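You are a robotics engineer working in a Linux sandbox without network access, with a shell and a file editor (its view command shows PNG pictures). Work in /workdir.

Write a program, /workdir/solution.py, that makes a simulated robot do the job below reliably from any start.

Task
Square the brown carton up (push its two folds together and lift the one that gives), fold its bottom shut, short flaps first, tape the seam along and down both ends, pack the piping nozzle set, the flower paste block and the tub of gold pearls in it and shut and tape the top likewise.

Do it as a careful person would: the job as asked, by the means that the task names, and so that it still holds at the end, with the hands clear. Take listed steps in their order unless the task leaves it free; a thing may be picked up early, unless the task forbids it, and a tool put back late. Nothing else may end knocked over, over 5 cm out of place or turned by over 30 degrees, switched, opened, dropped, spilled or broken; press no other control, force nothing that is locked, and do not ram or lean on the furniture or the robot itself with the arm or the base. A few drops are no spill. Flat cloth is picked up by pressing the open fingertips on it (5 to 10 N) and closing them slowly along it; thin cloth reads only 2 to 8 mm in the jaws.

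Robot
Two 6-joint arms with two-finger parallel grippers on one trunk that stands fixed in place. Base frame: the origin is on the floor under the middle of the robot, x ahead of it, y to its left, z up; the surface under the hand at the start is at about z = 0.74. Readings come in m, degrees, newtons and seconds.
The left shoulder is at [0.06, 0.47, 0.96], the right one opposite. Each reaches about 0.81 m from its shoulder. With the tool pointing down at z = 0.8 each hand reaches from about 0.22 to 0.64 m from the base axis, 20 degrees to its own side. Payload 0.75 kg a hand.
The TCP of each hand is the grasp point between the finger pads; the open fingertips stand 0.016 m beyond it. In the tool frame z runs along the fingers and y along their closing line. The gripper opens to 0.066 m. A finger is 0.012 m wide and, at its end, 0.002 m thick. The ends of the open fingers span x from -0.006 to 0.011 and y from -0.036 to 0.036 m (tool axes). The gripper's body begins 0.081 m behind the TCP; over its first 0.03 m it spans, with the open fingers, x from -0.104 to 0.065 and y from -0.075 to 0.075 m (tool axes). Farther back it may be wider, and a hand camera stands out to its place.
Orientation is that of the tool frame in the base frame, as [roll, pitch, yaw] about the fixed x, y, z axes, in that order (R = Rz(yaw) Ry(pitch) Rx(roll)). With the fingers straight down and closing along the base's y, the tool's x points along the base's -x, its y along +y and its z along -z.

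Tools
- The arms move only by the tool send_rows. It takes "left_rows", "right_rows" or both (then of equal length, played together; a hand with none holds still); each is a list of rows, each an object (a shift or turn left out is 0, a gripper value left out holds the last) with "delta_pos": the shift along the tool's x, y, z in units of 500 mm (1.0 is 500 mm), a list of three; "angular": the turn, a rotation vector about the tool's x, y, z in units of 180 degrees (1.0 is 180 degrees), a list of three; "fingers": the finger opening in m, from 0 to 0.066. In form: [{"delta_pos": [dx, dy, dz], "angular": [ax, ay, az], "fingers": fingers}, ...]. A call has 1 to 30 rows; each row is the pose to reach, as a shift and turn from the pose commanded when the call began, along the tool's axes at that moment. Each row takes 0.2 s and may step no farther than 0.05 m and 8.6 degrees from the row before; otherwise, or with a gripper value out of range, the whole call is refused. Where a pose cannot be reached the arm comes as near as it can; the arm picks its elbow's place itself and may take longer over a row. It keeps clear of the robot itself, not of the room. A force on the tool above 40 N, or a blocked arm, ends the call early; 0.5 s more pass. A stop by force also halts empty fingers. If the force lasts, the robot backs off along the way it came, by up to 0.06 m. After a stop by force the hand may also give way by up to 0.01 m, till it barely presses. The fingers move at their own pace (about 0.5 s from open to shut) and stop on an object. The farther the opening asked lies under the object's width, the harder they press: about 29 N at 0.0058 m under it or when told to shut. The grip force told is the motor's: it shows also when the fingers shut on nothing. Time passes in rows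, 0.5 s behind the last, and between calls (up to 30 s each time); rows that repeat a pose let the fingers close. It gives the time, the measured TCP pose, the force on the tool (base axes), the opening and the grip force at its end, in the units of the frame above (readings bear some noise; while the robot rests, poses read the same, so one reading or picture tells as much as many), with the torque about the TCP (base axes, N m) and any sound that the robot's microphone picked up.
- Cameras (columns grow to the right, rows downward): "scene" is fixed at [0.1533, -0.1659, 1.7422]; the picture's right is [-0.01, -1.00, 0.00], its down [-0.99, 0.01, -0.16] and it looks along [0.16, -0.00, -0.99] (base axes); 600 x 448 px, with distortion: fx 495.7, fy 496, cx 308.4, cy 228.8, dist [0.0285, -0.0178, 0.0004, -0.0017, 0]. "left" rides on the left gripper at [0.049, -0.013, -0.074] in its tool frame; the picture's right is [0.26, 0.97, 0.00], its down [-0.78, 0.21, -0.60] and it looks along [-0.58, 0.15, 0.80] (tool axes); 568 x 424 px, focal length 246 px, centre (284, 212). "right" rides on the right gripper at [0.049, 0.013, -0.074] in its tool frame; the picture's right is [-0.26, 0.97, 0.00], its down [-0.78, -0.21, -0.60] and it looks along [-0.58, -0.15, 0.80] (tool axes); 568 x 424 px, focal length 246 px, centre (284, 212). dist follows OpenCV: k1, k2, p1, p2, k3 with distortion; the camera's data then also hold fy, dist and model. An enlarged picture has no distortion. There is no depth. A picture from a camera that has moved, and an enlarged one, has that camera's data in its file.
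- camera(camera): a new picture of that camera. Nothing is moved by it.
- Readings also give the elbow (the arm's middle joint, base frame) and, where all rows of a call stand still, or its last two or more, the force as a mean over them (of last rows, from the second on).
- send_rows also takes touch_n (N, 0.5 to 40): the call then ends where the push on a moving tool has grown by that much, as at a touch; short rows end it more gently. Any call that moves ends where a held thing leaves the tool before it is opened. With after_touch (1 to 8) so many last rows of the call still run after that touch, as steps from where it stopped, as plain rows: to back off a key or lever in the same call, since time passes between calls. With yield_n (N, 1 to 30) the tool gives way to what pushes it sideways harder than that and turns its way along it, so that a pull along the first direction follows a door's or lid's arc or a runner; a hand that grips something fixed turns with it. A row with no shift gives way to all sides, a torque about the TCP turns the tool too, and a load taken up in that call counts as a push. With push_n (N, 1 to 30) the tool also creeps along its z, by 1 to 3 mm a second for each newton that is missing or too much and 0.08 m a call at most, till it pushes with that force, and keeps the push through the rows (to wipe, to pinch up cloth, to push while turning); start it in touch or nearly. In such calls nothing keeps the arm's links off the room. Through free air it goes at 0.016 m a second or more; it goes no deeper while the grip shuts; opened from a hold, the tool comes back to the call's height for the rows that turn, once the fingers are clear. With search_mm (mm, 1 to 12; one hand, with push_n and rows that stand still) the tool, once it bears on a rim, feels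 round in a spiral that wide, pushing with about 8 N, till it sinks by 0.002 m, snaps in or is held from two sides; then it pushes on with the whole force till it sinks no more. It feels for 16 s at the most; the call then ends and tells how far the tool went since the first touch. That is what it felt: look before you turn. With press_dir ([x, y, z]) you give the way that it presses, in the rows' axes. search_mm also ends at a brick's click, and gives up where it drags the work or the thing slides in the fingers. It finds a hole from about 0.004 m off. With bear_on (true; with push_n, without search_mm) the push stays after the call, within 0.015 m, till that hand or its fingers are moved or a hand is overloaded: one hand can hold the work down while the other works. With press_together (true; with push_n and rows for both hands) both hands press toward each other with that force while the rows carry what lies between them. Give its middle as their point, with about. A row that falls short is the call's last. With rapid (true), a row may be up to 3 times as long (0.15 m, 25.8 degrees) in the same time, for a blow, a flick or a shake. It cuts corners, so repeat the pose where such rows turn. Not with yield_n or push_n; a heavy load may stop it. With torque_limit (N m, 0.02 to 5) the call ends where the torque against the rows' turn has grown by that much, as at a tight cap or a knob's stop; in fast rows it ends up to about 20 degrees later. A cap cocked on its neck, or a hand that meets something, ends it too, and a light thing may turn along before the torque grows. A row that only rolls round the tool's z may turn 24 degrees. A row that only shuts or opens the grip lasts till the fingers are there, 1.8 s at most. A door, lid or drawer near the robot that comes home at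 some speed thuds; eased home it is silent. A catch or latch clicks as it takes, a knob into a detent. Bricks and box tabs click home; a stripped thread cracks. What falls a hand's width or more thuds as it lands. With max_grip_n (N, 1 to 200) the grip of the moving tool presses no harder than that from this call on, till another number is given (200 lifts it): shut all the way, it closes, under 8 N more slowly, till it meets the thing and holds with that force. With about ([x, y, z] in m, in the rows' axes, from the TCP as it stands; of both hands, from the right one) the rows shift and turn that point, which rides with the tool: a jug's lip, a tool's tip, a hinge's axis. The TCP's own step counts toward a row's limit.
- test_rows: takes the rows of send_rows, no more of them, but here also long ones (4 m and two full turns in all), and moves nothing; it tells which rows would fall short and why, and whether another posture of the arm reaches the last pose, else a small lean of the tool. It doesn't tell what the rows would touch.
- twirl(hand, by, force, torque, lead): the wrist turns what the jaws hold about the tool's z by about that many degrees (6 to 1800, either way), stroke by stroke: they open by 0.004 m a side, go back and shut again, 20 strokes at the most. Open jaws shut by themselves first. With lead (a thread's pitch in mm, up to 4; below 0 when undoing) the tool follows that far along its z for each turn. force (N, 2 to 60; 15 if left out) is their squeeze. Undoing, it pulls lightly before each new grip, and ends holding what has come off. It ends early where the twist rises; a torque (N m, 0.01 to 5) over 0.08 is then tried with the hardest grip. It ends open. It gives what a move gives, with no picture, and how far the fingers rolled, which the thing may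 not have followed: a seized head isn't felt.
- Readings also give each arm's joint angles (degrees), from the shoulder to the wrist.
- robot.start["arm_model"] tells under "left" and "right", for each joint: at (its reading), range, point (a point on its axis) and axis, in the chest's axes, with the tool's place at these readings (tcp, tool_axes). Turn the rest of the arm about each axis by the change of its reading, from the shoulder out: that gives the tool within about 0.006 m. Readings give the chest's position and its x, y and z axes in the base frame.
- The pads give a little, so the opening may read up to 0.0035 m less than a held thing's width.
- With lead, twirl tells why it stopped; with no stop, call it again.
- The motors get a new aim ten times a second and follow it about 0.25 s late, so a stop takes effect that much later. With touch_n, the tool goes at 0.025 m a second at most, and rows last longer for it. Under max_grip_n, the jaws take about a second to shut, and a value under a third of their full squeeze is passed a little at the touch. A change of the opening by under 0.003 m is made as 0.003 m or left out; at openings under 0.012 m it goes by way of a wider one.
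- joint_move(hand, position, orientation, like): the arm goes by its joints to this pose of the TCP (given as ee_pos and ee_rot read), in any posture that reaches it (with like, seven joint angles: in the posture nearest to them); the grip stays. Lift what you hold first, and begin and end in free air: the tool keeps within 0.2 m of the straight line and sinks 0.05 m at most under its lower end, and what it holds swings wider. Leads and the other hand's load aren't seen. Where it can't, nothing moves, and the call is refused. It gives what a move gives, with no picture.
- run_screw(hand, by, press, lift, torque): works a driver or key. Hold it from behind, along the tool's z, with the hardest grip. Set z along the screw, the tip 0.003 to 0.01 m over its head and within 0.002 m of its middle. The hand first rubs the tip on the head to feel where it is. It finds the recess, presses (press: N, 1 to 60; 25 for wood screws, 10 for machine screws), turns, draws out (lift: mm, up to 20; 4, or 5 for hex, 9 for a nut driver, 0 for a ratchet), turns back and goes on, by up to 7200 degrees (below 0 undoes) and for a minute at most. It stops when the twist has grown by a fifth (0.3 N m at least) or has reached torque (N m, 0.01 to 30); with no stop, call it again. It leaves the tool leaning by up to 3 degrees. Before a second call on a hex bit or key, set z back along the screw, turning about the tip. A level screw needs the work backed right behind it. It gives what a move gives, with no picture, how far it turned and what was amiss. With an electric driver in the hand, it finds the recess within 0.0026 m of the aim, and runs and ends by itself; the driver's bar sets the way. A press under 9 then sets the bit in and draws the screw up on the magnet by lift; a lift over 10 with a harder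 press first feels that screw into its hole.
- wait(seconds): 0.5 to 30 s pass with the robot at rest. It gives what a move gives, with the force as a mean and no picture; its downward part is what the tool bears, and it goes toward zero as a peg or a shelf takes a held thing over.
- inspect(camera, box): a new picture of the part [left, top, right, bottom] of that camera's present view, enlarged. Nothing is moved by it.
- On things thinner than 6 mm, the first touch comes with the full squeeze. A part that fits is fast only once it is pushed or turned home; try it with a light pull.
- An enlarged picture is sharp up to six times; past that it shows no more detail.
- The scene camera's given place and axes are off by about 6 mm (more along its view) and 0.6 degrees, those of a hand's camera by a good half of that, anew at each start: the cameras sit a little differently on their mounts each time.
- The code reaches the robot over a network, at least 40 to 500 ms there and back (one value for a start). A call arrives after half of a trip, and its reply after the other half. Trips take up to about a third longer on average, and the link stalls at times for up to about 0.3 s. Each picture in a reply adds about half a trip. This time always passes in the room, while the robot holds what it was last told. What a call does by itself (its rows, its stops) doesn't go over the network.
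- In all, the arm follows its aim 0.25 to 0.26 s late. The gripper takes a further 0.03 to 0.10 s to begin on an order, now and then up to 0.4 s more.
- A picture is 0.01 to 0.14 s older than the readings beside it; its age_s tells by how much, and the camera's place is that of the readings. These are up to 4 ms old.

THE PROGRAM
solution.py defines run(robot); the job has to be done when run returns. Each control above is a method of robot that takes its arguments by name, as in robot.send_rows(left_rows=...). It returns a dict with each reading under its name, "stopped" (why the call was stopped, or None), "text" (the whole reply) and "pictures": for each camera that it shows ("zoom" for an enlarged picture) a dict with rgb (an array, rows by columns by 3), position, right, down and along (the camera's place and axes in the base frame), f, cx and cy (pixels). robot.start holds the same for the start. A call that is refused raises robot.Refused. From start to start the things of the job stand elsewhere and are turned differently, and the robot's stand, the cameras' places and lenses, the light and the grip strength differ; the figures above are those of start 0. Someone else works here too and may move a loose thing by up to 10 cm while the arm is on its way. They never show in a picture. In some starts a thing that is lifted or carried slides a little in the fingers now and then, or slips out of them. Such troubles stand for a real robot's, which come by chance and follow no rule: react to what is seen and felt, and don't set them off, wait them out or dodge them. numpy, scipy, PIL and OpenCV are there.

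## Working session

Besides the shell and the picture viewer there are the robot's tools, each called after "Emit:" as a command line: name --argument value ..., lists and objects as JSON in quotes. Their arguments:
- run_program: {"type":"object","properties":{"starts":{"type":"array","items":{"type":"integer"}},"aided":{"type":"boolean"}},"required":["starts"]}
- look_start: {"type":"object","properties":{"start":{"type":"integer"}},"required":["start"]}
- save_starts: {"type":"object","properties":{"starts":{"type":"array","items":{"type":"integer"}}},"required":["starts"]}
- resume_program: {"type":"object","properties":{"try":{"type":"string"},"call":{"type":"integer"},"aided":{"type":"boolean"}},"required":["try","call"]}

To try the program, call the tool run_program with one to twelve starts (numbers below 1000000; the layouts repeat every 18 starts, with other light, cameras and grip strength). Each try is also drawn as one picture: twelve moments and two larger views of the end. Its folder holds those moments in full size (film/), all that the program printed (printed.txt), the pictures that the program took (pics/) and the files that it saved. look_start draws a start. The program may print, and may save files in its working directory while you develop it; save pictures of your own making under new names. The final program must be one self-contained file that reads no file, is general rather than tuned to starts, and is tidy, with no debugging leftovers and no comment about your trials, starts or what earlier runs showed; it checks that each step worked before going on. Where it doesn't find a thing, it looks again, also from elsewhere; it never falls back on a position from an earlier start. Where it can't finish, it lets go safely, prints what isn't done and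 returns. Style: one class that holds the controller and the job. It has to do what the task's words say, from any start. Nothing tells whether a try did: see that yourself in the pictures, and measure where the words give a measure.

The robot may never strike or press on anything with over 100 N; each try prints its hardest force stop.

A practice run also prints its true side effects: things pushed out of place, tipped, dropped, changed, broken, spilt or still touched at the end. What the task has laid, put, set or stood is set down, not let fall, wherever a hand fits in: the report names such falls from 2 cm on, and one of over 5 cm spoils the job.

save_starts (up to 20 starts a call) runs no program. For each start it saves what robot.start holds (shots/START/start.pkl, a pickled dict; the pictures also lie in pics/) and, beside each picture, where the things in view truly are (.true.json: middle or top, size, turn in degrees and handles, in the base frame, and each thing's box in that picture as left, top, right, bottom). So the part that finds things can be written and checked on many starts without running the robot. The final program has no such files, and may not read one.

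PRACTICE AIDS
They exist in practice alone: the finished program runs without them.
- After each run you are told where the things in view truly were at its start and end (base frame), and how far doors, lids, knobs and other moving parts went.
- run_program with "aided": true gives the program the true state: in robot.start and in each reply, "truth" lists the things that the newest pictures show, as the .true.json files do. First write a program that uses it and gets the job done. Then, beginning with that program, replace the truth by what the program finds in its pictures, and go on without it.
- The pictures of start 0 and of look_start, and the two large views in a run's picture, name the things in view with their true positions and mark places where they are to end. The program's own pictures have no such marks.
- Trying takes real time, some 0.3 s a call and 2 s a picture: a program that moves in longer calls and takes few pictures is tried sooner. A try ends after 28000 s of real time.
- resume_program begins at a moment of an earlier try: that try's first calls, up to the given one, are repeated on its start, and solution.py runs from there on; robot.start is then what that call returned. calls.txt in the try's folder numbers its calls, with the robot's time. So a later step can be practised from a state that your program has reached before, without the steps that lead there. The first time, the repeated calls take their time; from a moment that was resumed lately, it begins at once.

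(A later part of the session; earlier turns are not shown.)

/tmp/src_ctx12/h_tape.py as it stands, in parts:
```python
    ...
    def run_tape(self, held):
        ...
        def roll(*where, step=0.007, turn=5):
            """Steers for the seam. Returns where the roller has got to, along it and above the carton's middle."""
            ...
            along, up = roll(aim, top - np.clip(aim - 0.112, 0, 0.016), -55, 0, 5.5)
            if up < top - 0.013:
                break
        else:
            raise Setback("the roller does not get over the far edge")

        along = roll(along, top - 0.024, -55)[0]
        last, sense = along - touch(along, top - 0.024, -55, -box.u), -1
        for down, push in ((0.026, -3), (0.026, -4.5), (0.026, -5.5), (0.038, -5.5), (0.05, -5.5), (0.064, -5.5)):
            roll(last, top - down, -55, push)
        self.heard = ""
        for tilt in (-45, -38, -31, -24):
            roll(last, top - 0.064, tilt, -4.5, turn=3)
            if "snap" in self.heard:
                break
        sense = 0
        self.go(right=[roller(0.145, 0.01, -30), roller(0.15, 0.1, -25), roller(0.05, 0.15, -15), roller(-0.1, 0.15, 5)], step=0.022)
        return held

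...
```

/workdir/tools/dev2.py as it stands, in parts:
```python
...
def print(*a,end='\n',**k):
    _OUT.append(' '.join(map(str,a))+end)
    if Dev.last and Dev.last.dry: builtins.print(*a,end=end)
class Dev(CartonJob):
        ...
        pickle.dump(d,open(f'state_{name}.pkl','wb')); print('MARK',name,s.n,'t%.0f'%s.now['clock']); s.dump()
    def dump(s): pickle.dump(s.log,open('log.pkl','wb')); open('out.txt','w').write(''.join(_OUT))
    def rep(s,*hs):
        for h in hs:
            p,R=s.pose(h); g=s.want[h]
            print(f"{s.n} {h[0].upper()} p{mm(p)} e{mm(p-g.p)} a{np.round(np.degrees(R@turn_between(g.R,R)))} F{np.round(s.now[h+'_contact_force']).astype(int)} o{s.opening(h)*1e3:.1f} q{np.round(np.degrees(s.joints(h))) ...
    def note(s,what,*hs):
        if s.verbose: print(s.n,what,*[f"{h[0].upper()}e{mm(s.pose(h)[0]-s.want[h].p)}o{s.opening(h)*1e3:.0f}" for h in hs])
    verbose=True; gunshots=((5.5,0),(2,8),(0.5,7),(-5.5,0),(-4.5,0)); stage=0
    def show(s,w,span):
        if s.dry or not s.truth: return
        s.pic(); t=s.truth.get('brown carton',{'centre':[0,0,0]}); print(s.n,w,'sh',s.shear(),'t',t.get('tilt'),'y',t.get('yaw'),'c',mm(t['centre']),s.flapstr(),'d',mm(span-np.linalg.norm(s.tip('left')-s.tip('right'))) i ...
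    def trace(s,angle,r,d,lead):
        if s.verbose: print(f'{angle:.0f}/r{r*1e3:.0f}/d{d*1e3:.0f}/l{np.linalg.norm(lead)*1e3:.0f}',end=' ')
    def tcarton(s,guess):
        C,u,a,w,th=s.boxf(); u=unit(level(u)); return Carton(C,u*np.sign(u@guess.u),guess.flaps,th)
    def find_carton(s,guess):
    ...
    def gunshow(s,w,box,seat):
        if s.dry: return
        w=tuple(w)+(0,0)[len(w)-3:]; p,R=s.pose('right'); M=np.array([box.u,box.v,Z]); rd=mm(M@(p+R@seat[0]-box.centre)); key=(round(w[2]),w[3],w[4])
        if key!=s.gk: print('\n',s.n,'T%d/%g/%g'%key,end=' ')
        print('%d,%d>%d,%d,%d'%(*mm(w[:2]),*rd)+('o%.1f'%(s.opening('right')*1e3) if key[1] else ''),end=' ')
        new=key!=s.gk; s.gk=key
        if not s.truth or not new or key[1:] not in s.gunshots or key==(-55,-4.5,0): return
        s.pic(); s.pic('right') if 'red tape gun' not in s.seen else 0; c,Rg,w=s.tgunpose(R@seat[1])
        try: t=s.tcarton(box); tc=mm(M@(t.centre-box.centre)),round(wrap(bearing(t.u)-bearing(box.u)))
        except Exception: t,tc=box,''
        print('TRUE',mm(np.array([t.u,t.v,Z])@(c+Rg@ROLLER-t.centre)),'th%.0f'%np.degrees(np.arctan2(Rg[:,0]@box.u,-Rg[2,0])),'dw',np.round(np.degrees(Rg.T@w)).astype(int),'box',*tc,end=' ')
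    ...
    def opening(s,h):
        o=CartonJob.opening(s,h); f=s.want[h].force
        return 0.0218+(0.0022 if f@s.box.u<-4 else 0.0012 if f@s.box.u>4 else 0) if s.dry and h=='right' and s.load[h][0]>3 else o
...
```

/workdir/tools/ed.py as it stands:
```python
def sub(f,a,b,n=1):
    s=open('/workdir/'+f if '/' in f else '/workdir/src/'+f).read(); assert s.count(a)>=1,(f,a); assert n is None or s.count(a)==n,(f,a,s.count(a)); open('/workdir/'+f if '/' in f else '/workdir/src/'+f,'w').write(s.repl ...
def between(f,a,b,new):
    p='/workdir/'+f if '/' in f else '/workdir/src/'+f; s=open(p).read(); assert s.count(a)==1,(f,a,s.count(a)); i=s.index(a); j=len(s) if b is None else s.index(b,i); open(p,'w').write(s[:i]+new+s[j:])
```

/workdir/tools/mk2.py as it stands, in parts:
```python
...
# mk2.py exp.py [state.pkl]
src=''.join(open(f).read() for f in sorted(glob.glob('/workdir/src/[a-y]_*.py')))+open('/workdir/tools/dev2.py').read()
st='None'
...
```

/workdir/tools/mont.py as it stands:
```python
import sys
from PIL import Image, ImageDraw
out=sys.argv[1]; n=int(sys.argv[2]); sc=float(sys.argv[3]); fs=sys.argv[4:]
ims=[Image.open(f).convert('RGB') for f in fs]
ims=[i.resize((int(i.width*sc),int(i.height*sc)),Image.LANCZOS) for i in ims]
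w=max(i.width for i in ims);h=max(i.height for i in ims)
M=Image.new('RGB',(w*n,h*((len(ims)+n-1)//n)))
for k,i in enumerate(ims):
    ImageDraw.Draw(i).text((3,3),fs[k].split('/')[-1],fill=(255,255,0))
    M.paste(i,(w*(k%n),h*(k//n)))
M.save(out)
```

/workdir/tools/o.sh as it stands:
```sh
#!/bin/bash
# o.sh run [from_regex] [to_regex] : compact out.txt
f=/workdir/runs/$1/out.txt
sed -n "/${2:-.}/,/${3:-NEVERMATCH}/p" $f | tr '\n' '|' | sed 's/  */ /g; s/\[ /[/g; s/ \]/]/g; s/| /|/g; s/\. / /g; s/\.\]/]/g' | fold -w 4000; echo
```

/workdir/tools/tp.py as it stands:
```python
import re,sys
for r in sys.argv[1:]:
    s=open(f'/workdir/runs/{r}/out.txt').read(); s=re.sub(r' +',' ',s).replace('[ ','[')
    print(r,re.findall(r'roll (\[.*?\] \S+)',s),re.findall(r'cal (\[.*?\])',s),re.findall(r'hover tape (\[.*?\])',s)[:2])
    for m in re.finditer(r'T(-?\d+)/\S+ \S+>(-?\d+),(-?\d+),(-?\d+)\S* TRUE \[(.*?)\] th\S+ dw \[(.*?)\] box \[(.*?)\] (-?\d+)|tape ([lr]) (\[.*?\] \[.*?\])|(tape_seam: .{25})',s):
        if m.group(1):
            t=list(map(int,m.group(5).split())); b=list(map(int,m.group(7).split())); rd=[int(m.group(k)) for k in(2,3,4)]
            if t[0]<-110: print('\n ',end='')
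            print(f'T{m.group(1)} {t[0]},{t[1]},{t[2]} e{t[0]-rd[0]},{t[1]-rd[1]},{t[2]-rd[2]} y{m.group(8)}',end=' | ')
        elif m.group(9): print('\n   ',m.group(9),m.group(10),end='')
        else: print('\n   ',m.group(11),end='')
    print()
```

```bash
cd /workdir; ls runs/001*/pics runs/002*/pics | grep -v json | head -20
```

```text
runs/002_start6/pics:
000_left.png
000_right.png
000_scene.png
001_zoom.png
002_zoom.png
003_zoom.png
004_zoom.png
005_zoom.png
006_zoom.png
007_zoom.png
008_zoom.pngls: cannot access 'runs/001*/pics': No such file or directory
```

```bash
cd /workdir && python3 tools/mont.py out/m.png 4 0.5 runs/002_start6/pics/00[1-8]_zoom.png
```

```text
(no output)
```

View /workdir/out/m.png

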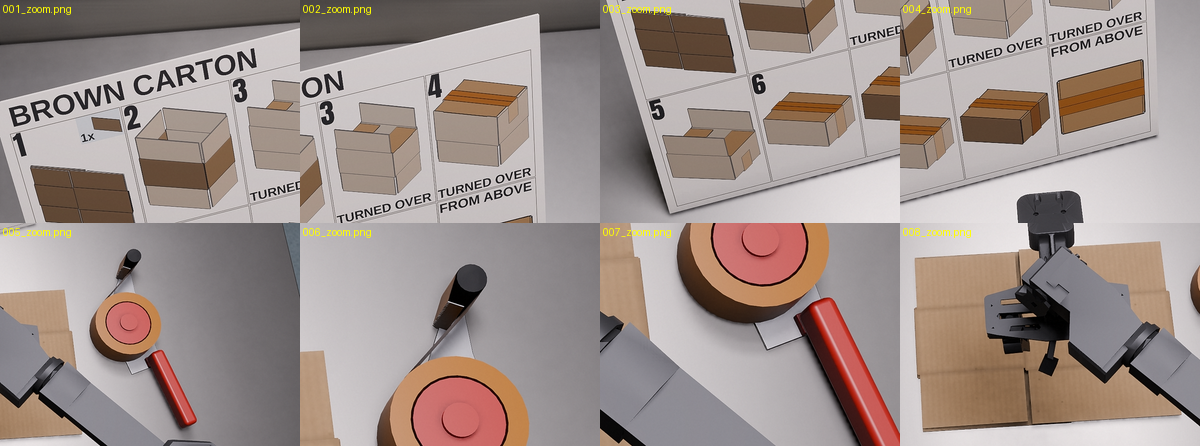

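```bash
cd /workdir && python3 tools/tp.py 057_start* 2>/dev/null; python3 tools/tp.py $(ls runs | grep -E "^05[678]_") | cut -c1-250; tools/o.sh 059_start7 'T-55.0.5.7 ' 'tape l' | cut -c1-1500
```

```text
056_start10 [] ['[8 7 7 7 3 6 8 7 2]'] ['[7 6 1]', '[7 4 1]']

    tape_seam: the tape was not laid dow
057_start0 [] ['[9 7 7 4 3 4 7 4 2]'] []

057_start3 [] ['[7 7 7 7 7 8 8 7 8]'] ['[0 -2 0]', '[0 1 0]']

 T30 -119,2,13 e4,6,7 y-1 | 
    tape_seam: the roller does not get o
 T30 -119,-1,12 e3,5,6 y-1 | 
    tape_seam: the roller does not get o
 T30 -118,-1,11 e1,4,3 y-1 | 
    tape_seam: the roller does not get o
057_start7 [] ['[7 6 3 6 6 4 5 7 6]'] []

057_start8 [] ['[6 5 4 4 0 5 5 5 0]'] ['[7 -4 -1]', '[6 -5 0]']

 T30 -118,-6,8 e-3,-2,-1 y2 | T24 -78,-6,64 e-4,3,-1 y2 | T-22 91,3,64 e-4,8,1 y2 | T-55 122,4,35 e1,8,-2 y2 | T-45 123,2,6 e7,8,-2 y6 | 
    l [5 5 5 5 5 5 5 5 4] [20 18 -1 -1 -1 -1 -1 -1]
    r [6 6 6 6 6 -1 -1 -1 -1] [-1 -1 -1 23 21 18 0 0]
058_start0 [] ['[-1. -6. -1.]'] ['[-12 -8 -1]', '[-10 -10 -1]']

 T30 -120,-3,9 e0,2,5 y1 | T24 -54,-7,66 e11,-2,11 y1 | T-22 95,-10,64 e5,-10,5 y1 | T-55 122,-13,23 e4,-10,3 y1 | T-45 123,-19,-4 e16,-13,1 y4 | 
    l [5 5 5 5 5 5 4 4 4] [14 12 12 13 0 0 0 0]
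    r [6 6 6 6 6 6 6 6 6] [23 19 17 15 15 15 15 0]
 T30 -119,-6,12 e8,-3,8 y1 | T24 -64,-8,64 e15,-3,9 y1 | T-22 120,-15,54 e20,-14,-7 y1 | T-55 120,-11,-5 e10,-5,-3 y1 | T-45 120,-13,-29 e12,-8,-1 y2 | 
    tape_seam: the tape was not laid dow
 T30 -120,-7,10 e7,-1,8 y1 | T24 -68,-5,64 e13,0,10 y1 | T-22 116,-13,56 e21,-11,-3 y1 | T-55 121,-10,-5 e12,-4,-2 y1 | T-45 123,-12,-31 e16,-7,-1 y2 | 
    tape_seam: the tape was not laid dow
 T30 -119,-8,12 e14,-2,14 y1 | T24 -64,4,64 e17,11,12 y1 | T-22 121,-17,52 e12,-11,3 y1 | T-55 121,-12,-21 e8,-6,1 y1 | T-45 124,-15,-35 e21,-17,-1 y4 | 
    tape_seam: the tape was not laid dow
058_start13 [] ['[3. 3. 0.]'] ['[5 -1 0]']

 T30 -120,-5,8 e0,-3,3 y1 | T24 -67,-6,65 e9,-1,7 y1 | T-22 95,6,63 e5,6,0 y1 | T-55 121,10,27 e2,16,-7 y1 | T-45 120,8,-5 e3,13,-7 y1 | 
    l [5 5 5 5 5 5 4 4 4] [15 15 15 14 14 14 14 0]
    r [7 7 7 7 7 7 7 8 8] [16 16 16 18 19 20 6 0]
058_start3 [] ['[2. 1. 1.]'] ['[1 -1 0]', '[1 0 0]']

 T30 -118,-5,9 e5,0,3 y-1 | T24 -60,-4,63 e8,1,5 y0 | T-22 98,-7,63 e7,-5,-1 y0 | T-55 121,-10,29 e7,-6,-4 y0 | T-45 122,-13,-1 e15,-7,-2 y4 | 
    l [5 5 5 5 5 5 5 4 4] [15 15 14 15 15 15 10 0]
    r [7 7 7 7 7 7 7 7 7] [15 16 17 19 21 23 23 4]
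 T30 -118,-4,12 e4,1,6 y0 | T24 -64,-5,64 e10,0,10 y0 | T-22 102,-6,63 e9,-6,4 y0 | T-55 121,-10,7 e9,-5,1 y0 | T-45 123,-23,-23 e13,-18,2 y1 | 
    l [5 5 5 5 6 6 5 5 5] [14 11 9 7 4 3 1 0]
    r [7 7 7 8 8 8 8 8 8] [26 26 26 25 26 26 26 25]
058_start5 [] ['[-1. -2. -0.]'] []

058_start7 [] ['[-0. 3. 0.]'] ['[1 2 1]', '[1 1 0]']

 T30 -119,-19,-9 e-4,-1,1 y-1 | T24 -51,-8,65 e6,-5,6 y0 | T-22 97,-4,63 e3,-2,2 y0 | T-55 122,-5,27 e7,1,-6 y0 | T-45 120,-4,-7 e7,1,-4 y0 | 
    l [3 3 3 3 3 3 3 3 2] [18 18 17 18 18 18 14 0]
    r [4 4 4 4 4 4 4 0 0] [9 7 0 0 0 0 0 0]
    tape_seam: the tape does not cover t
 T30 -119,-4,2 e4,1,-4 y0 | 
    tape_seam: stopped in row 4 (right h
 T30 -119,-26,-4 e-2,6,4 y-1 | T24 -52,-11,66 e8,-6,13 y-3 | T-22 89,-20,65 e-2,-16,3 y-3 | T-55 121,-19,30 e2,-15,-4 y-2 | T-45 124,-16,-2 e17,-10,-3 y5 | 
    tape_seam: the tape was not laid dow
058_start8 [] ['[3. 2. -0.]'] ['[6 0 0]', '[5 -2 -1]']

 T30 -119,-2,2 e0,3,-2 y0 | T24 -66,-3,65 e7,2,2 y0 | T-22 91,4,64 e-1,6,1 y0 | T-55 122,3,26 e4,9,-5 y0 | T-45 123,-2,-5 e5,6,-3 y1 | 
    l [5 5 5 5 5 5 5 5 4] [18 18 18 18 18 17 14 0]
    r [6 6 6 6 6 6 6 6 6] [26 27 28 26 24 21 1 0]
 262 T-55/0.5/7 25,53>27,2,49o23.0 TRUE [15 3 63] th-60 dw [1 -2 6] box [-2 -7 0] 0 !rip 45,49>45,3,48o23.1 !rip 65,48>66,2,47o23.4 |266 T-55/0/5.5 80,47>76,0,47 !rip 92,47>88,2,47 98,47>96,0,47 !rip 104,47>101,1,47 110,47>107,0,47 116,43>111,0,46 122,37>116,1,43 128,31>120,2,40 134,31>153,-6,10 |275 T-55/0/0 153,23>155,-3,21 289 felt 43 !rip |290 T-55/-3/0 112,21>114,0,21o22.0 |291 T-55/-4.5/0 112,21>115,-2,20o22.5 |292 T-55/-5.5/0 112,21>118,-2,14o23.7 TRUE [124 -13 12] th-49 dw [4 -7 -1] box [-3 -7 0] 0 112,9>109,-1,11o24.7 112,-3>105,-2,4o25.1 112,-17>104,-3,-7o25.4 !snap |297 T-45/-4.5/0 112,-17>105,-1,-11o25.4 TRUE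 [126 -28 -17] th-42 dw [8 -13 -4] box [-7 -4 0] 2 303 held [-0 15 -1] [1 -3 -49] 2.2|309 box [366 -75] g62 err [-1 2 0] 0.3 sh91/91 [90 90 90 90] s0.98 BB90 FB90 LB90 RB90|311 tape l [3 3 3 3 3 3 3 3 2] [17 20 20 20 0 0 0 0]|
```

```bash
cd /workdir && cat > /tmp/e.py <<'EOF'
exec(open('/workdir/tools/ed.py').read())
H='h_tape.py'
between(H,'        for down, push in ((0.026, -3)','        self.heard = ""','''        roll(last, top - 0.026, -55, -3)
        aside += 0.004
        for down in (0.026, 0.036, 0.046, 0.056, 0.066):
            roll(last, top - down, -55, -np.interp(self.opening("right") - shut, (0.001, 0.0025), (4.5, 3)))
''')
sub(H,'roll(last, top - 0.064, tilt, -4.5, turn=3)','roll(last, top - 0.066, tilt, -4, turn=3)')
sub('tools/dev2.py','''        if not s.truth or not new or key[1:] not in s.gunshots or key==(-55,-4.5,0): return''','''        if not s.truth or not (new and key[1:] in s.gunshots or key[0]==-55 and key[1]<0 and s.walls[0]()): return''')
sub('tools/dev2.py','''gunshots=((5.5,0),(2,8),(0.5,7),(-5.5,0),(-4.5,0)); stage=0''','''gunshots=((5.5,0),(2,8),(0.5,7)); stage=0; walls=[cycle((0,1,0,0,1,0)).__next__]''')
sub('tools/dev2.py','''key=(round(w[2]),w[3],w[4])''','''key=(round(w[2]),round(w[3],1),w[4])''')
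sub('tools/dev2.py','''        if key!=s.gk: print('\\n',s.n,'T%d/%g/%g'%key,end=' ')''','''        if key!=s.gk or key[0]==-55 and key[1]<0: print('\\n',s.n,'T%d/%g/%g'%key,end=' ')''')
EOF
python3 /tmp/e.py && python3 tools/mk2.py x/all.py && for n in 0 7 8 10; do python3 -W ignore tools/dry2.py start $n | tail -3 | cut -c1-200; done
```

```text
dry ok, calls to 411 sim s 949
dry ok, calls to 397 sim s 925
dry ok, calls to 409 sim s 936
dry ok, calls to 409 sim s 937
>>> 51 ['square:1345'] {'l table': -6}
>>> 52 ['square:1348'] {'l table': -6}
>>> 53 ['square:1348'] {'l table': -6}
>>> 54 ['square:1348'] {'l table': -6}
>>> 55 ['square:1348'] {'l table': -6}
>>> 56 ['square:1348'] {'l table': -6}
>>> 57 ['square:1348'] {'l table': -6}
>>> 58 ['square:1348'] {'l table': -6}
>>> 69 ['stand_up:1384'] {'l plate': 10}
>>> 45 ['square:1345'] {'l table': -5}
>>> 46 ['square:1348'] {'l table': -5}
>>> 47 ['square:1348'] {'l table': -5}
>>> 48 ['square:1348'] {'l table': -5}
>>> 49 ['square:1348'] {'l table': -5}
>>> 50 ['square:1348'] {'l table': -5}
>>> 51 ['square:1348'] {'l table': -5}
>>> 52 ['square:1348'] {'l table': -5}
>>> 15 ['pick:1196'] {'l plate': 6}
>>> 16 ['grip:987'] {'l plate': 6}
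>>> 51 ['square:1345'] {'l table': -6}
>>> 52 ['square:1348'] {'l table': -6}
>>> 53 ['square:1348'] {'l table': -6}
>>> 54 ['square:1348'] {'l table': -6}
>>> 55 ['square:1348'] {'l table': -6}
>>> 56 ['square:1348'] {'l table': -6}
>>> 57 ['square:1348'] {'l table': -6}
>>> 58 ['square:1348'] {'l table': -6}
>>> 69 ['stand_up:1384'] {'l plate': 10}
>>> 51 ['square:1345'] {'l table': -6}
>>> 52 ['square:1348'] {'l table': -6}
>>> 53 ['square:1348'] {'l table': -6}
>>> 54 ['square:1348'] {'l table': -6}
>>> 55 ['square:1348'] {'l table': -6}
>>> 56 ['square:1348'] {'l table': -6}
>>> 57 ['square:1348'] {'l table': -6}
>>> 58 ['square:1348'] {'l table': -6}
>>> 69 ['stand_up:1384'] {'l plate': 10}
```

Emit:
run_program --starts '[1,2,4,5,6,9,11,12,14,15,16,17]' --aided true

```text
start 1: the program ran to its end; ended at 989 s after 546 calls; force stops 0; side effects: kit carton back bottom is still touched; kit gun is still touched; picture: runs/061_start1/film.png
truly, at the start (base frame, m): brown carton middle [0.361, -0.09, 0.742], turned -87.0 degrees; piping nozzle set middle [0.277, 0.089, 0.76], turned -81.0 degrees; brown carton inside top [0.316, -0.092, 0.818], turned -87.0 degrees; flower paste block middle [0.379, 0.15, 0.757], turned -91.0 degrees; tub of gold pearls middle [0.52, 0.115, 0.772], turned -116.0 degrees; brown carton front bottom flap middle [0.272, -0.095, 0.742], turned to 0.0 degrees (shut 90.0, open 0.0); brown carton left bottom flap middle [0.274, -0.065, 0.748], turned to 0.0 degrees (shut 90.0, open 0.0); brown carton left wall middle [0.359, -0.059, 0.748], turned to 2.0 degrees (shut 90.0, open 0.0); brown carton back wall middle [0.37, -0.239, 0.751], turned to 178.0 degrees (shut 90.0, open 0.0); brown carton back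 bottom flap middle [0.281, -0.245, 0.751], turned to 0.0 degrees (shut 90.0, open 0.0); brown carton left top flap middle [0.444, -0.054, 0.748], turned to 0.0 degrees (shut 90.0, open 0.0); brown carton front top flap middle [0.449, -0.084, 0.742], turned to 0.0 degrees (shut 90.0, open 0.0); brown carton back top flap middle [0.458, -0.234, 0.751], turned to 0.0 degrees (shut 90.0, open 0.0); red tape gun middle [0.387, -0.444, 0.769], turned 2.0 degrees; carton leaflet middle [0.698, -0.216, 0.873], turned -87.0 degrees
truly, at the end (base frame, m): brown carton middle [0.377, -0.214, 0.866], turned -24.0 degrees; piping nozzle set middle [0.422, 0.347, 0.76], turned -90.0 degrees; brown carton inside top [0.408, -0.144, 0.911], turned -24.0 degrees; flower paste block middle [0.512, 0.347, 0.757], turned -89.0 degrees; tub of gold pearls middle [0.502, 0.252, 0.772], turned -117.0 degrees; brown carton back bottom flap middle [0.418, -0.107, 0.917], turned to 90.2 degrees (shut 90.0, open 0.0); brown carton back wall middle [0.434, -0.072, 0.866], turned to 87.7 degrees (shut 90.0, open 0.0); brown carton left bottom flap middle [0.343, -0.113, 0.913], turned to 89.9 degrees (shut 90.0, open 0.0); red tape gun middle [0.277, -0.086, 1.022], turned -46.0 degrees; brown carton left wall middle [0.308, -0.099, 0.866], turned to 92.3 degrees (shut 90.0, open 0.0); brown carton front bottom flap middle [0.392, -0.18, 0.917], turned to 90.2 degrees (shut 90.0, open 0.0); brown carton right bottom flap middle [0.467, -0.173, 0.913], turned to 89.9 degrees (shut 90.0, open 0.0); brown carton left top flap middle [0.308, -0.099, 0.781], turned to 0.0 degrees (shut 90.0, open 0.0); brown carton right wall middle [0.503, -0.187, 0.866], turned to 92.3 degrees (shut 90.0,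 open 0.0); brown carton front top flap middle [0.377, -0.213, 0.778], turned to 3.0 degrees (shut 90.0, open 0.0); carton leaflet middle [0.698, -0.216, 0.873], turned -87.0 degrees
truly, parts that move: brown carton front bottom flap turns from 90 (shut) to 0 (open) degrees: 0 at the start, -12.8 to 90.3 on the way, 90.2 at the end; brown carton left bottom flap turns from 90 (shut) to 0 (open) degrees: 0 at the start, 0 to 144.3 on the way, 89.9 at the end; brown carton left wall turns from 90 (shut) to 0 (open) degrees: 2 at the start, 2 to 135.1 on the way, 92.3 at the end; brown carton back wall turns from 90 (shut) to 0 (open) degrees: 178 at the start, 45 to 178 on the way, 87.7 at the end; brown carton back bottom flap turns from 90 (shut) to 0 (open) degrees: 0 at the start, -20.8 to 90.3 on the way, 90.2 at the end; brown carton left top flap turns from 90 (shut) to 0 (open) degrees: 0 at the start, 0 to 0 on the way, 0 at the end; brown carton front top flap turns from 90 (shut) to 0 (open) degrees: 0 at the start, -2.4 to 5.3 on the way, 3 at the end; brown carton back top flap turns from 90 (shut) to 0 (open) degrees: 0 at the start, -2.2 to 4.7 on the way, 1 at the end
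FAIL Setback('the hand meets nothing where it should') ['tape_seam:1786', 'run_tape:1744', 'touch:1697', 'feel:2026', 'feel:1020']

start 2: the program ran to its end; ended at 1669 s after 835 calls; force stops 1, the hardest at 42 N; side effects: none; picture: runs/061_start2/film.png
truly, at the start (base frame, m): brown carton middle [0.411, -0.183, 0.742], turned -121.0 degrees; piping nozzle set middle [0.297, 0.088, 0.76], turned -96.0 degrees; brown carton inside top [0.372, -0.161, 0.818], turned -121.0 degrees; flower paste block middle [0.41, 0.108, 0.757], turned 78.0 degrees; tub of gold pearls middle [0.509, 0.083, 0.772], turned -73.0 degrees; brown carton back wall middle [0.334, -0.312, 0.751], turned to 178.0 degrees (shut 90.0, open 0.0); brown carton left wall middle [0.426, -0.157, 0.748], turned to 2.0 degrees (shut 90.0, open 0.0); brown carton back top flap middle [0.41, -0.358, 0.751], turned to 0.0 degrees (shut 90.0, open 0.0); brown carton front top flap middle [0.487, -0.229, 0.742], turned to 0.0 degrees (shut 90.0, open 0.0); brown carton left top flap middle [0.499, -0.201, 0.748], turned to 0.0 degrees (shut 90.0, open 0.0); brown carton back bottom flap middle [0.258, -0.267, 0.751], turned to 0.0 degrees (shut 90.0, open 0.0); brown carton front bottom flap middle [0.334, -0.138, 0.742], turned to 0.0 degrees (shut 90.0, open 0.0); brown carton left bottom flap middle [0.353, -0.114, 0.748], turned to 0.0 degrees (shut 90.0, open 0.0); carton leaflet middle [0.704, -0.187, 0.873], turned -99.0 degrees; red tape gun middle [0.406, -0.515, 0.769], turned 4.0 degrees
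truly, at the end (base frame, m): brown carton middle [0.349, -0.136, 0.792], turned 164.0 degrees; brown carton front top flap middle [0.36, -0.099, 0.843], turned to 90.2 degrees (shut 90.0, open 0.0); red tape gun middle [0.404, -0.533, 0.769], turned 11.0 degrees; brown carton right top flap middle [0.308, -0.045, 0.839], turned to 90.0 degrees (shut 90.0, open 0.0); brown carton left top flap middle [0.44, -0.081, 0.839], turned to 90.0 degrees (shut 90.0, open 0.0); brown carton back top flap middle [0.388, -0.027, 0.843], turned to 90.3 degrees (shut 90.0, open 0.0); brown carton back wall middle [0.398, 0.01, 0.792], turned to 87.7 degrees (shut 90.0, open 0.0); brown carton right wall middle [0.271, -0.033, 0.792], turned to 92.3 degrees (shut 90.0, open 0.0); brown carton left wall middle [0.476, -0.093, 0.792], turned to 92.3 degrees (shut 90.0, open 0.0)
truly, parts that move: brown carton back wall turns from 90 (shut) to 0 (open) degrees: 178 at the start, 45 to 178 on the way, 87.7 at the end; brown carton left wall turns from 90 (shut) to 0 (open) degrees: 2 at the start, 2 to 135.1 on the way, 92.3 at the end; brown carton back top flap turns from 90 (shut) to 0 (open) degrees: 0 at the start, -26.9 to 90.3 on the way, 90.3 at the end; brown carton front top flap turns from 90 (shut) to 0 (open) degrees: 0 at the start, -25.9 to 90.3 on the way, 90.2 at the end; brown carton left top flap turns from 90 (shut) to 0 (open) degrees: 0 at the start, 0 to 138.9 on the way, 90 at the end; brown carton back bottom flap turns from 90 (shut) to 0 (open) degrees: 0 at the start, -17.1 to 90.3 on the way, 90 at the end; brown carton front bottom flap turns from 90 (shut) to 0 (open) degrees: 0 at the start, -10.1 to 90.3 on the way, 90 at the end; brown carton left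 bottom flap turns from 90 (shut) to 0 (open) degrees: 0 at the start, 0 to 136.6 on the way, 89.7 at the end
FAIL Setback('the tape does not cover the seam and both ends') ['attempt:1061', 'tape_seam:1788', 'check_tape:1772', 'expect:2053', 'expect:992']

start 4: the program ran to its end; ended at 396 s after 217 calls; force stops 0; side effects: kit carton front bottom is still touched; picture: runs/061_start4/film.png
truly, at the start (base frame, m): brown carton middle [0.361, -0.096, 0.742], turned -90.0 degrees; piping nozzle set middle [0.286, 0.167, 0.76], turned 114.0 degrees; brown carton inside top [0.316, -0.096, 0.818], turned -90.0 degrees; flower paste block middle [0.398, 0.14, 0.757], turned -172.0 degrees; tub of gold pearls middle [0.491, 0.114, 0.772], turned -91.0 degrees; brown carton left wall middle [0.361, -0.066, 0.748], turned to 2.0 degrees (shut 90.0, open 0.0); brown carton left top flap middle [0.446, -0.066, 0.748], turned to 0.0 degrees (shut 90.0, open 0.0); brown carton front top flap middle [0.45, -0.096, 0.742], turned to 0.0 degrees (shut 90.0, open 0.0); brown carton back wall middle [0.361, -0.246, 0.751], turned to 178.0 degrees (shut 90.0, open 0.0); brown carton back top flap middle [0.449, -0.246, 0.751], turned to 0.0 degrees (shut 90.0, open 0.0); brown carton left bottom flap middle [0.276, -0.066, 0.748], turned to 0.0 degrees (shut 90.0, open 0.0); brown carton front bottom flap middle [0.272, -0.096, 0.742], turned to 0.0 degrees (shut 90.0, open 0.0); brown carton back bottom flap middle [0.272, -0.246, 0.751], turned to 0.0 degrees (shut 90.0, open 0.0); carton leaflet middle [0.682, -0.145, 0.873], turned -96.0 degrees; red tape gun middle [0.415, -0.482, 0.769], turned -2.0 degrees
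truly, at the end (base frame, m): brown carton middle [0.398, -0.263, 0.867], turned -30.0 degrees; piping nozzle set middle [0.425, 0.344, 0.76], turned 89.0 degrees; brown carton inside top [0.436, -0.197, 0.913], turned -30.0 degrees; flower paste block middle [0.516, 0.342, 0.757], turned -89.0 degrees; tub of gold pearls middle [0.505, 0.249, 0.772], turned -91.0 degrees; brown carton front bottom flap middle [0.396, -0.267, 0.955], turned to -4.6 degrees (shut 90.0, open 0.0); brown carton left bottom flap middle [0.364, -0.159, 0.949], turned to 26.9 degrees (shut 90.0, open 0.0); brown carton right bottom flap middle [0.535, -0.255, 0.953], turned to -0.0 degrees (shut 90.0, open 0.0); brown carton left wall middle [0.351, -0.147, 0.868], turned to 83.8 degrees (shut 90.0, open 0.0); brown carton right wall middle [0.536, -0.254, 0.868], turned to 83.8 degrees (shut 90.0, open 0.0); brown carton back bottom flap middle [0.489, -0.136, 0.958], turned to -5.7 degrees (shut 90.0, open 0.0); brown carton back wall middle [0.488, -0.138, 0.869], turned to 96.2 degrees (shut 90.0, open 0.0); brown carton front top flap middle [0.399, -0.262, 0.778], turned to 0.2 degrees (shut 90.0, open 0.0); brown carton left top flap middle [0.351, -0.146, 0.783], turned to 0.0 degrees (shut 90.0, open 0.0); brown carton right top flap middle [0.536, -0.253, 0.783], turned to 0.7 degrees (shut 90.0, open 0.0); brown carton back top flap middle [0.489, -0.138, 0.781], turned to 1.0 degrees (shut 90.0, open 0.0)
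truly, parts that move: brown carton left wall turns from 90 (shut) to 0 (open) degrees: 2 at the start, 2 to 135.1 on the way, 83.8 at the end; brown carton left top flap turns from 90 (shut) to 0 (open) degrees: 0 at the start, 0 to 0 on the way, 0 at the end; brown carton front top flap turns from 90 (shut) to 0 (open) degrees: 0 at the start, -2 to 4.4 on the way, 0.2 at the end; brown carton back wall turns from 90 (shut) to 0 (open) degrees: 178 at the start, 45 to 178 on the way, 96.2 at the end; brown carton back top flap turns from 90 (shut) to 0 (open) degrees: 0 at the start, 0 to 5.1 on the way, 1 at the end; brown carton left bottom flap turns from 90 (shut) to 0 (open) degrees: 0 at the start, -0.4 to 53.3 on the way, 26.9 at the end; brown carton front bottom flap turns from 90 (shut) to 0 (open) degrees: 0 at the start, -12.3 to 2.3 on the way, -4.6 at the end; brown carton back bottom flap turns from 90 (shut) to 0 (open) degrees: 0 at the start, -23.3 to 0 on the way, -5.7 at the end
FAIL Setback('a short flap does not go in') ['attempt:1061', 'shut:1552', 'fold_short:1505', 'expect:2053', 'expect:992']

start 5: the program ran to its end; ended at 641 s after 331 calls; force stops 0; side effects: kit carton back bottom is still touched; kit carton front bottom is still touched; picture: runs/061_start5/film.png
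truly, at the start (base frame, m): brown carton middle [0.32, -0.05, 0.742], turned -90.0 degrees; piping nozzle set middle [0.23, 0.166, 0.76], turned -111.0 degrees; brown carton inside top [0.275, -0.05, 0.818], turned -90.0 degrees; flower paste block middle [0.336, 0.212, 0.757], turned -60.0 degrees; tub of gold pearls middle [0.445, 0.155, 0.772], turned -90.0 degrees; brown carton left wall middle [0.32, -0.02, 0.748], turned to 2.0 degrees (shut 90.0, open 0.0); brown carton left bottom flap middle [0.235, -0.02, 0.748], turned to 0.0 degrees (shut 90.0, open 0.0); brown carton front bottom flap middle [0.231, -0.05, 0.742], turned to 0.0 degrees (shut 90.0, open 0.0); brown carton back wall middle [0.32, -0.2, 0.751], turned to 178.0 degrees (shut 90.0, open 0.0); brown carton left top flap middle [0.405, -0.02, 0.748], turned to 0.0 degrees (shut 90.0, open 0.0); brown carton back bottom flap middle [0.231, -0.2, 0.751], turned to 0.0 degrees (shut 90.0, open 0.0); brown carton front top flap middle [0.409, -0.05, 0.742], turned to 0.0 degrees (shut 90.0, open 0.0); brown carton back top flap middle [0.409, -0.2, 0.751], turned to 0.0 degrees (shut 90.0, open 0.0); carton leaflet middle [0.64, -0.125, 0.873], turned -90.0 degrees
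truly, at the end (base frame, m): brown carton middle [0.371, -0.202, 0.866], turned -18.0 degrees; piping nozzle set middle [0.419, 0.344, 0.76], turned -87.0 degrees; brown carton inside top [0.394, -0.129, 0.911], turned -18.0 degrees; flower paste block middle [0.508, 0.347, 0.757], turned -88.0 degrees; tub of gold pearls middle [0.5, 0.254, 0.772], turned -83.0 degrees; brown carton left bottom flap middle [0.326, -0.105, 0.913], turned to 90.0 degrees (shut 90.0, open 0.0); brown carton back bottom flap middle [0.4, -0.09, 0.917], turned to 90.3 degrees (shut 90.0, open 0.0); brown carton front bottom flap middle [0.383, -0.165, 0.917], turned to 90.2 degrees (shut 90.0, open 0.0); brown carton left wall middle [0.289, -0.095, 0.866], turned to 92.4 degrees (shut 90.0, open 0.0); brown carton back wall middle [0.412, -0.053, 0.866], turned to 87.6 degrees (shut 90.0, open 0.0); brown carton right bottom flap middle [0.456, -0.15, 0.913], turned to 90.0 degrees (shut 90.0, open 0.0); brown carton left top flap middle [0.289, -0.095, 0.781], turned to -0.0 degrees (shut 90.0, open 0.0); brown carton right wall middle [0.493, -0.16, 0.866], turned to 92.4 degrees (shut 90.0, open 0.0); brown carton back top flap middle [0.411, -0.055, 0.778], turned to 2.6 degrees (shut 90.0, open 0.0); brown carton front top flap middle [0.371, -0.202, 0.778], turned to -0.6 degrees (shut 90.0, open 0.0); red tape gun middle [0.449, -0.446, 0.769], turned 27.0 degrees
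truly, parts that move: brown carton left wall turns from 90 (shut) to 0 (open) degrees: 2 at the start, 2 to 135 on the way, 92.4 at the end; brown carton left bottom flap turns from 90 (shut) to 0 (open) degrees: 0 at the start, 0 to 147.3 on the way, 90 at the end; brown carton front bottom flap turns from 90 (shut) to 0 (open) degrees: 0 at the start, -10.2 to 90.3 on the way, 90.2 at the end; brown carton back wall turns from 90 (shut) to 0 (open) degrees: 178 at the start, 45 to 178 on the way, 87.6 at the end; brown carton left top flap turns from 90 (shut) to 0 (open) degrees: 0 at the start, 0 to 0 on the way, -0 at the end; brown carton back bottom flap turns from 90 (shut) to 0 (open) degrees: 0 at the start, -17.2 to 90.3 on the way, 90.3 at the end; brown carton front top flap turns from 90 (shut) to 0 (open) degrees: 0 at the start, -2.2 to 10.1 on the way, -0.6 at the end; brown carton back top flap turns from 90 (shut) to 0 (open) degrees: 0 at the start, -9.1 to 3.1 on the way, 2.6 at the end
FAIL Setback('the carton is not seen') ['attempt:1061', 'tape_seam:1785', 'view_carton:1456', 'find_carton:1983', 'find_carton:1132']

start 6: the program ran to its end; ended at 1088 s after 624 calls; force stops 1, the hardest at 40 N; side effects: none; picture: runs/061_start6/film.png
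truly, at the start (base frame, m): piping nozzle set middle [0.331, 0.064, 0.76], turned 118.0 degrees; brown carton inside top [0.406, -0.133, 0.818], turned -91.0 degrees; flower paste block middle [0.442, 0.145, 0.757], turned -42.0 degrees; tub of gold pearls middle [0.561, 0.1, 0.772], turned -102.0 degrees; brown carton back bottom flap middle [0.358, -0.282, 0.751], turned to 0.0 degrees (shut 90.0, open 0.0); brown carton front bottom flap middle [0.362, -0.132, 0.742], turned to 0.0 degrees (shut 90.0, open 0.0); brown carton left bottom flap middle [0.367, -0.102, 0.748], turned to 0.0 degrees (shut 90.0, open 0.0); brown carton back wall middle [0.447, -0.284, 0.751], turned to 178.0 degrees (shut 90.0, open 0.0); brown carton left wall middle [0.452, -0.104, 0.748], turned to 2.0 degrees (shut 90.0, open 0.0); brown carton back top flap middle [0.536, -0.287, 0.751], turned to 0.0 degrees (shut 90.0, open 0.0); brown carton front top flap middle [0.54, -0.137, 0.742], turned to 0.0 degrees (shut 90.0, open 0.0); brown carton left top flap middle [0.537, -0.107, 0.748], turned to 0.0 degrees (shut 90.0, open 0.0); red tape gun middle [0.456, -0.496, 0.769], turned 16.0 degrees; carton leaflet middle [0.758, -0.135, 0.873], turned -79.0 degrees
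truly, at the end (base frame, m): brown carton middle [0.351, -0.132, 0.792], turned 160.0 degrees
truly, parts that move: brown carton back bottom flap turns from 90 (shut) to 0 (open) degrees: 0 at the start, -24 to 90.3 on the way, 90 at the end; brown carton front bottom flap turns from 90 (shut) to 0 (open) degrees: 0 at the start, -8.5 to 90.3 on the way, 90 at the end; brown carton left bottom flap turns from 90 (shut) to 0 (open) degrees: 0 at the start, 0 to 147.6 on the way, 89.7 at the end; brown carton back wall turns from 90 (shut) to 0 (open) degrees: 178 at the start, 45 to 178 on the way, 88.1 at the end; brown carton left wall turns from 90 (shut) to 0 (open) degrees: 2 at the start, 2 to 135 on the way, 91.9 at the end; brown carton back top flap turns from 90 (shut) to 0 (open) degrees: 0 at the start, -27.7 to 90.3 on the way, 90.2 at the end; brown carton front top flap turns from 90 (shut) to 0 (open) degrees: 0 at the start, -27.7 to 90.3 on the way, 90.2 at the end; brown carton left top flap turns from 90 (shut) to 0 (open) degrees: 0 at the start, 0 to 138.8 on the way, 89.9 at the end

start 9: the program ran to its end; ended at 1094 s after 635 calls; force stops 0; side effects: none; picture: runs/061_start9/film.png
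truly, at the start (base frame, m): brown carton middle [0.395, -0.206, 0.742], turned -121.0 degrees; piping nozzle set middle [0.283, 0.086, 0.76], turned -71.0 degrees; brown carton inside top [0.356, -0.183, 0.818], turned -121.0 degrees; flower paste block middle [0.405, 0.045, 0.757], turned -61.0 degrees; tub of gold pearls middle [0.494, 0.05, 0.772], turned -99.0 degrees; brown carton back top flap middle [0.393, -0.38, 0.751], turned to 0.0 degrees (shut 90.0, open 0.0); brown carton back wall middle [0.317, -0.334, 0.751], turned to 178.0 degrees (shut 90.0, open 0.0); brown carton front top flap middle [0.471, -0.252, 0.742], turned to 0.0 degrees (shut 90.0, open 0.0); brown carton left top flap middle [0.483, -0.224, 0.748], turned to 0.0 degrees (shut 90.0, open 0.0); brown carton back bottom flap middle [0.241, -0.288, 0.751], turned to 0.0 degrees (shut 90.0, open 0.0); red tape gun middle [0.393, -0.547, 0.769], turned 13.0 degrees; brown carton left wall middle [0.41, -0.18, 0.748], turned to 2.0 degrees (shut 90.0, open 0.0); brown carton left bottom flap middle [0.338, -0.136, 0.748], turned to 0.0 degrees (shut 90.0, open 0.0); brown carton front bottom flap middle [0.319, -0.16, 0.742], turned to 0.0 degrees (shut 90.0, open 0.0); carton leaflet middle [0.701, -0.301, 0.873], turned -89.0 degrees
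truly, at the end (base frame, m): brown carton middle [0.324, -0.145, 0.792], turned 155.0 degrees; red tape gun middle [0.396, -0.549, 0.769], turned 12.0 degrees
truly, parts that move: brown carton back top flap turns from 90 (shut) to 0 (open) degrees: 0 at the start, -28 to 90.3 on the way, 90.3 at the end; brown carton back wall turns from 90 (shut) to 0 (open) degrees: 178 at the start, 45 to 178 on the way, 88 at the end; brown carton front top flap turns from 90 (shut) to 0 (open) degrees: 0 at the start, -27.5 to 90.3 on the way, 90.1 at the end; brown carton left top flap turns from 90 (shut) to 0 (open) degrees: 0 at the start, 0 to 138.8 on the way, 90 at the end; brown carton back bottom flap turns from 90 (shut) to 0 (open) degrees: 0 at the start, -25.8 to 90.3 on the way, 90 at the end; brown carton left wall turns from 90 (shut) to 0 (open) degrees: 2 at the start, 2 to 135 on the way, 92 at the end; brown carton left bottom flap turns from 90 (shut) to 0 (open) degrees: 0 at the start, -0.4 to 138.8 on the way, 89.7 at the end; brown carton front bottom flap turns from 90 (shut) to 0 (open) degrees: 0 at the start, -9.1 to 90.4 on the way, 89.9 at the end

start 11: the program ran to its end; ended at 1130 s after 623 calls; force stops 0; side effects: none; picture: runs/061_start11/film.png
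truly, at the start (base frame, m): brown carton middle [0.32, -0.1, 0.742], turned -90.0 degrees; piping nozzle set middle [0.239, 0.066, 0.76], turned -116.0 degrees; brown carton inside top [0.275, -0.1, 0.818], turned -90.0 degrees; flower paste block middle [0.366, 0.084, 0.757], turned 67.0 degrees; tub of gold pearls middle [0.445, 0.105, 0.772], turned -90.0 degrees; brown carton back top flap middle [0.409, -0.25, 0.751], turned to 0.0 degrees (shut 90.0, open 0.0); brown carton back wall middle [0.32, -0.25, 0.751], turned to 178.0 degrees (shut 90.0, open 0.0); brown carton front top flap middle [0.409, -0.1, 0.742], turned to 0.0 degrees (shut 90.0, open 0.0); brown carton left top flap middle [0.405, -0.07, 0.748], turned to 0.0 degrees (shut 90.0, open 0.0); brown carton left wall middle [0.32, -0.07, 0.748], turned to 2.0 degrees (shut 90.0, open 0.0); brown carton back bottom flap middle [0.231, -0.25, 0.751], turned to 0.0 degrees (shut 90.0, open 0.0); brown carton front bottom flap middle [0.231, -0.1, 0.742], turned to 0.0 degrees (shut 90.0, open 0.0); brown carton left bottom flap middle [0.235, -0.07, 0.748], turned to 0.0 degrees (shut 90.0, open 0.0); carton leaflet middle [0.64, -0.175, 0.873], turned -90.0 degrees; red tape gun middle [0.345, -0.495, 0.769], turned 10.0 degrees
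truly, at the end (base frame, m): brown carton middle [0.313, -0.151, 0.792], turned 153.0 degrees; red tape gun middle [0.346, -0.495, 0.769], turned 9.0 degrees
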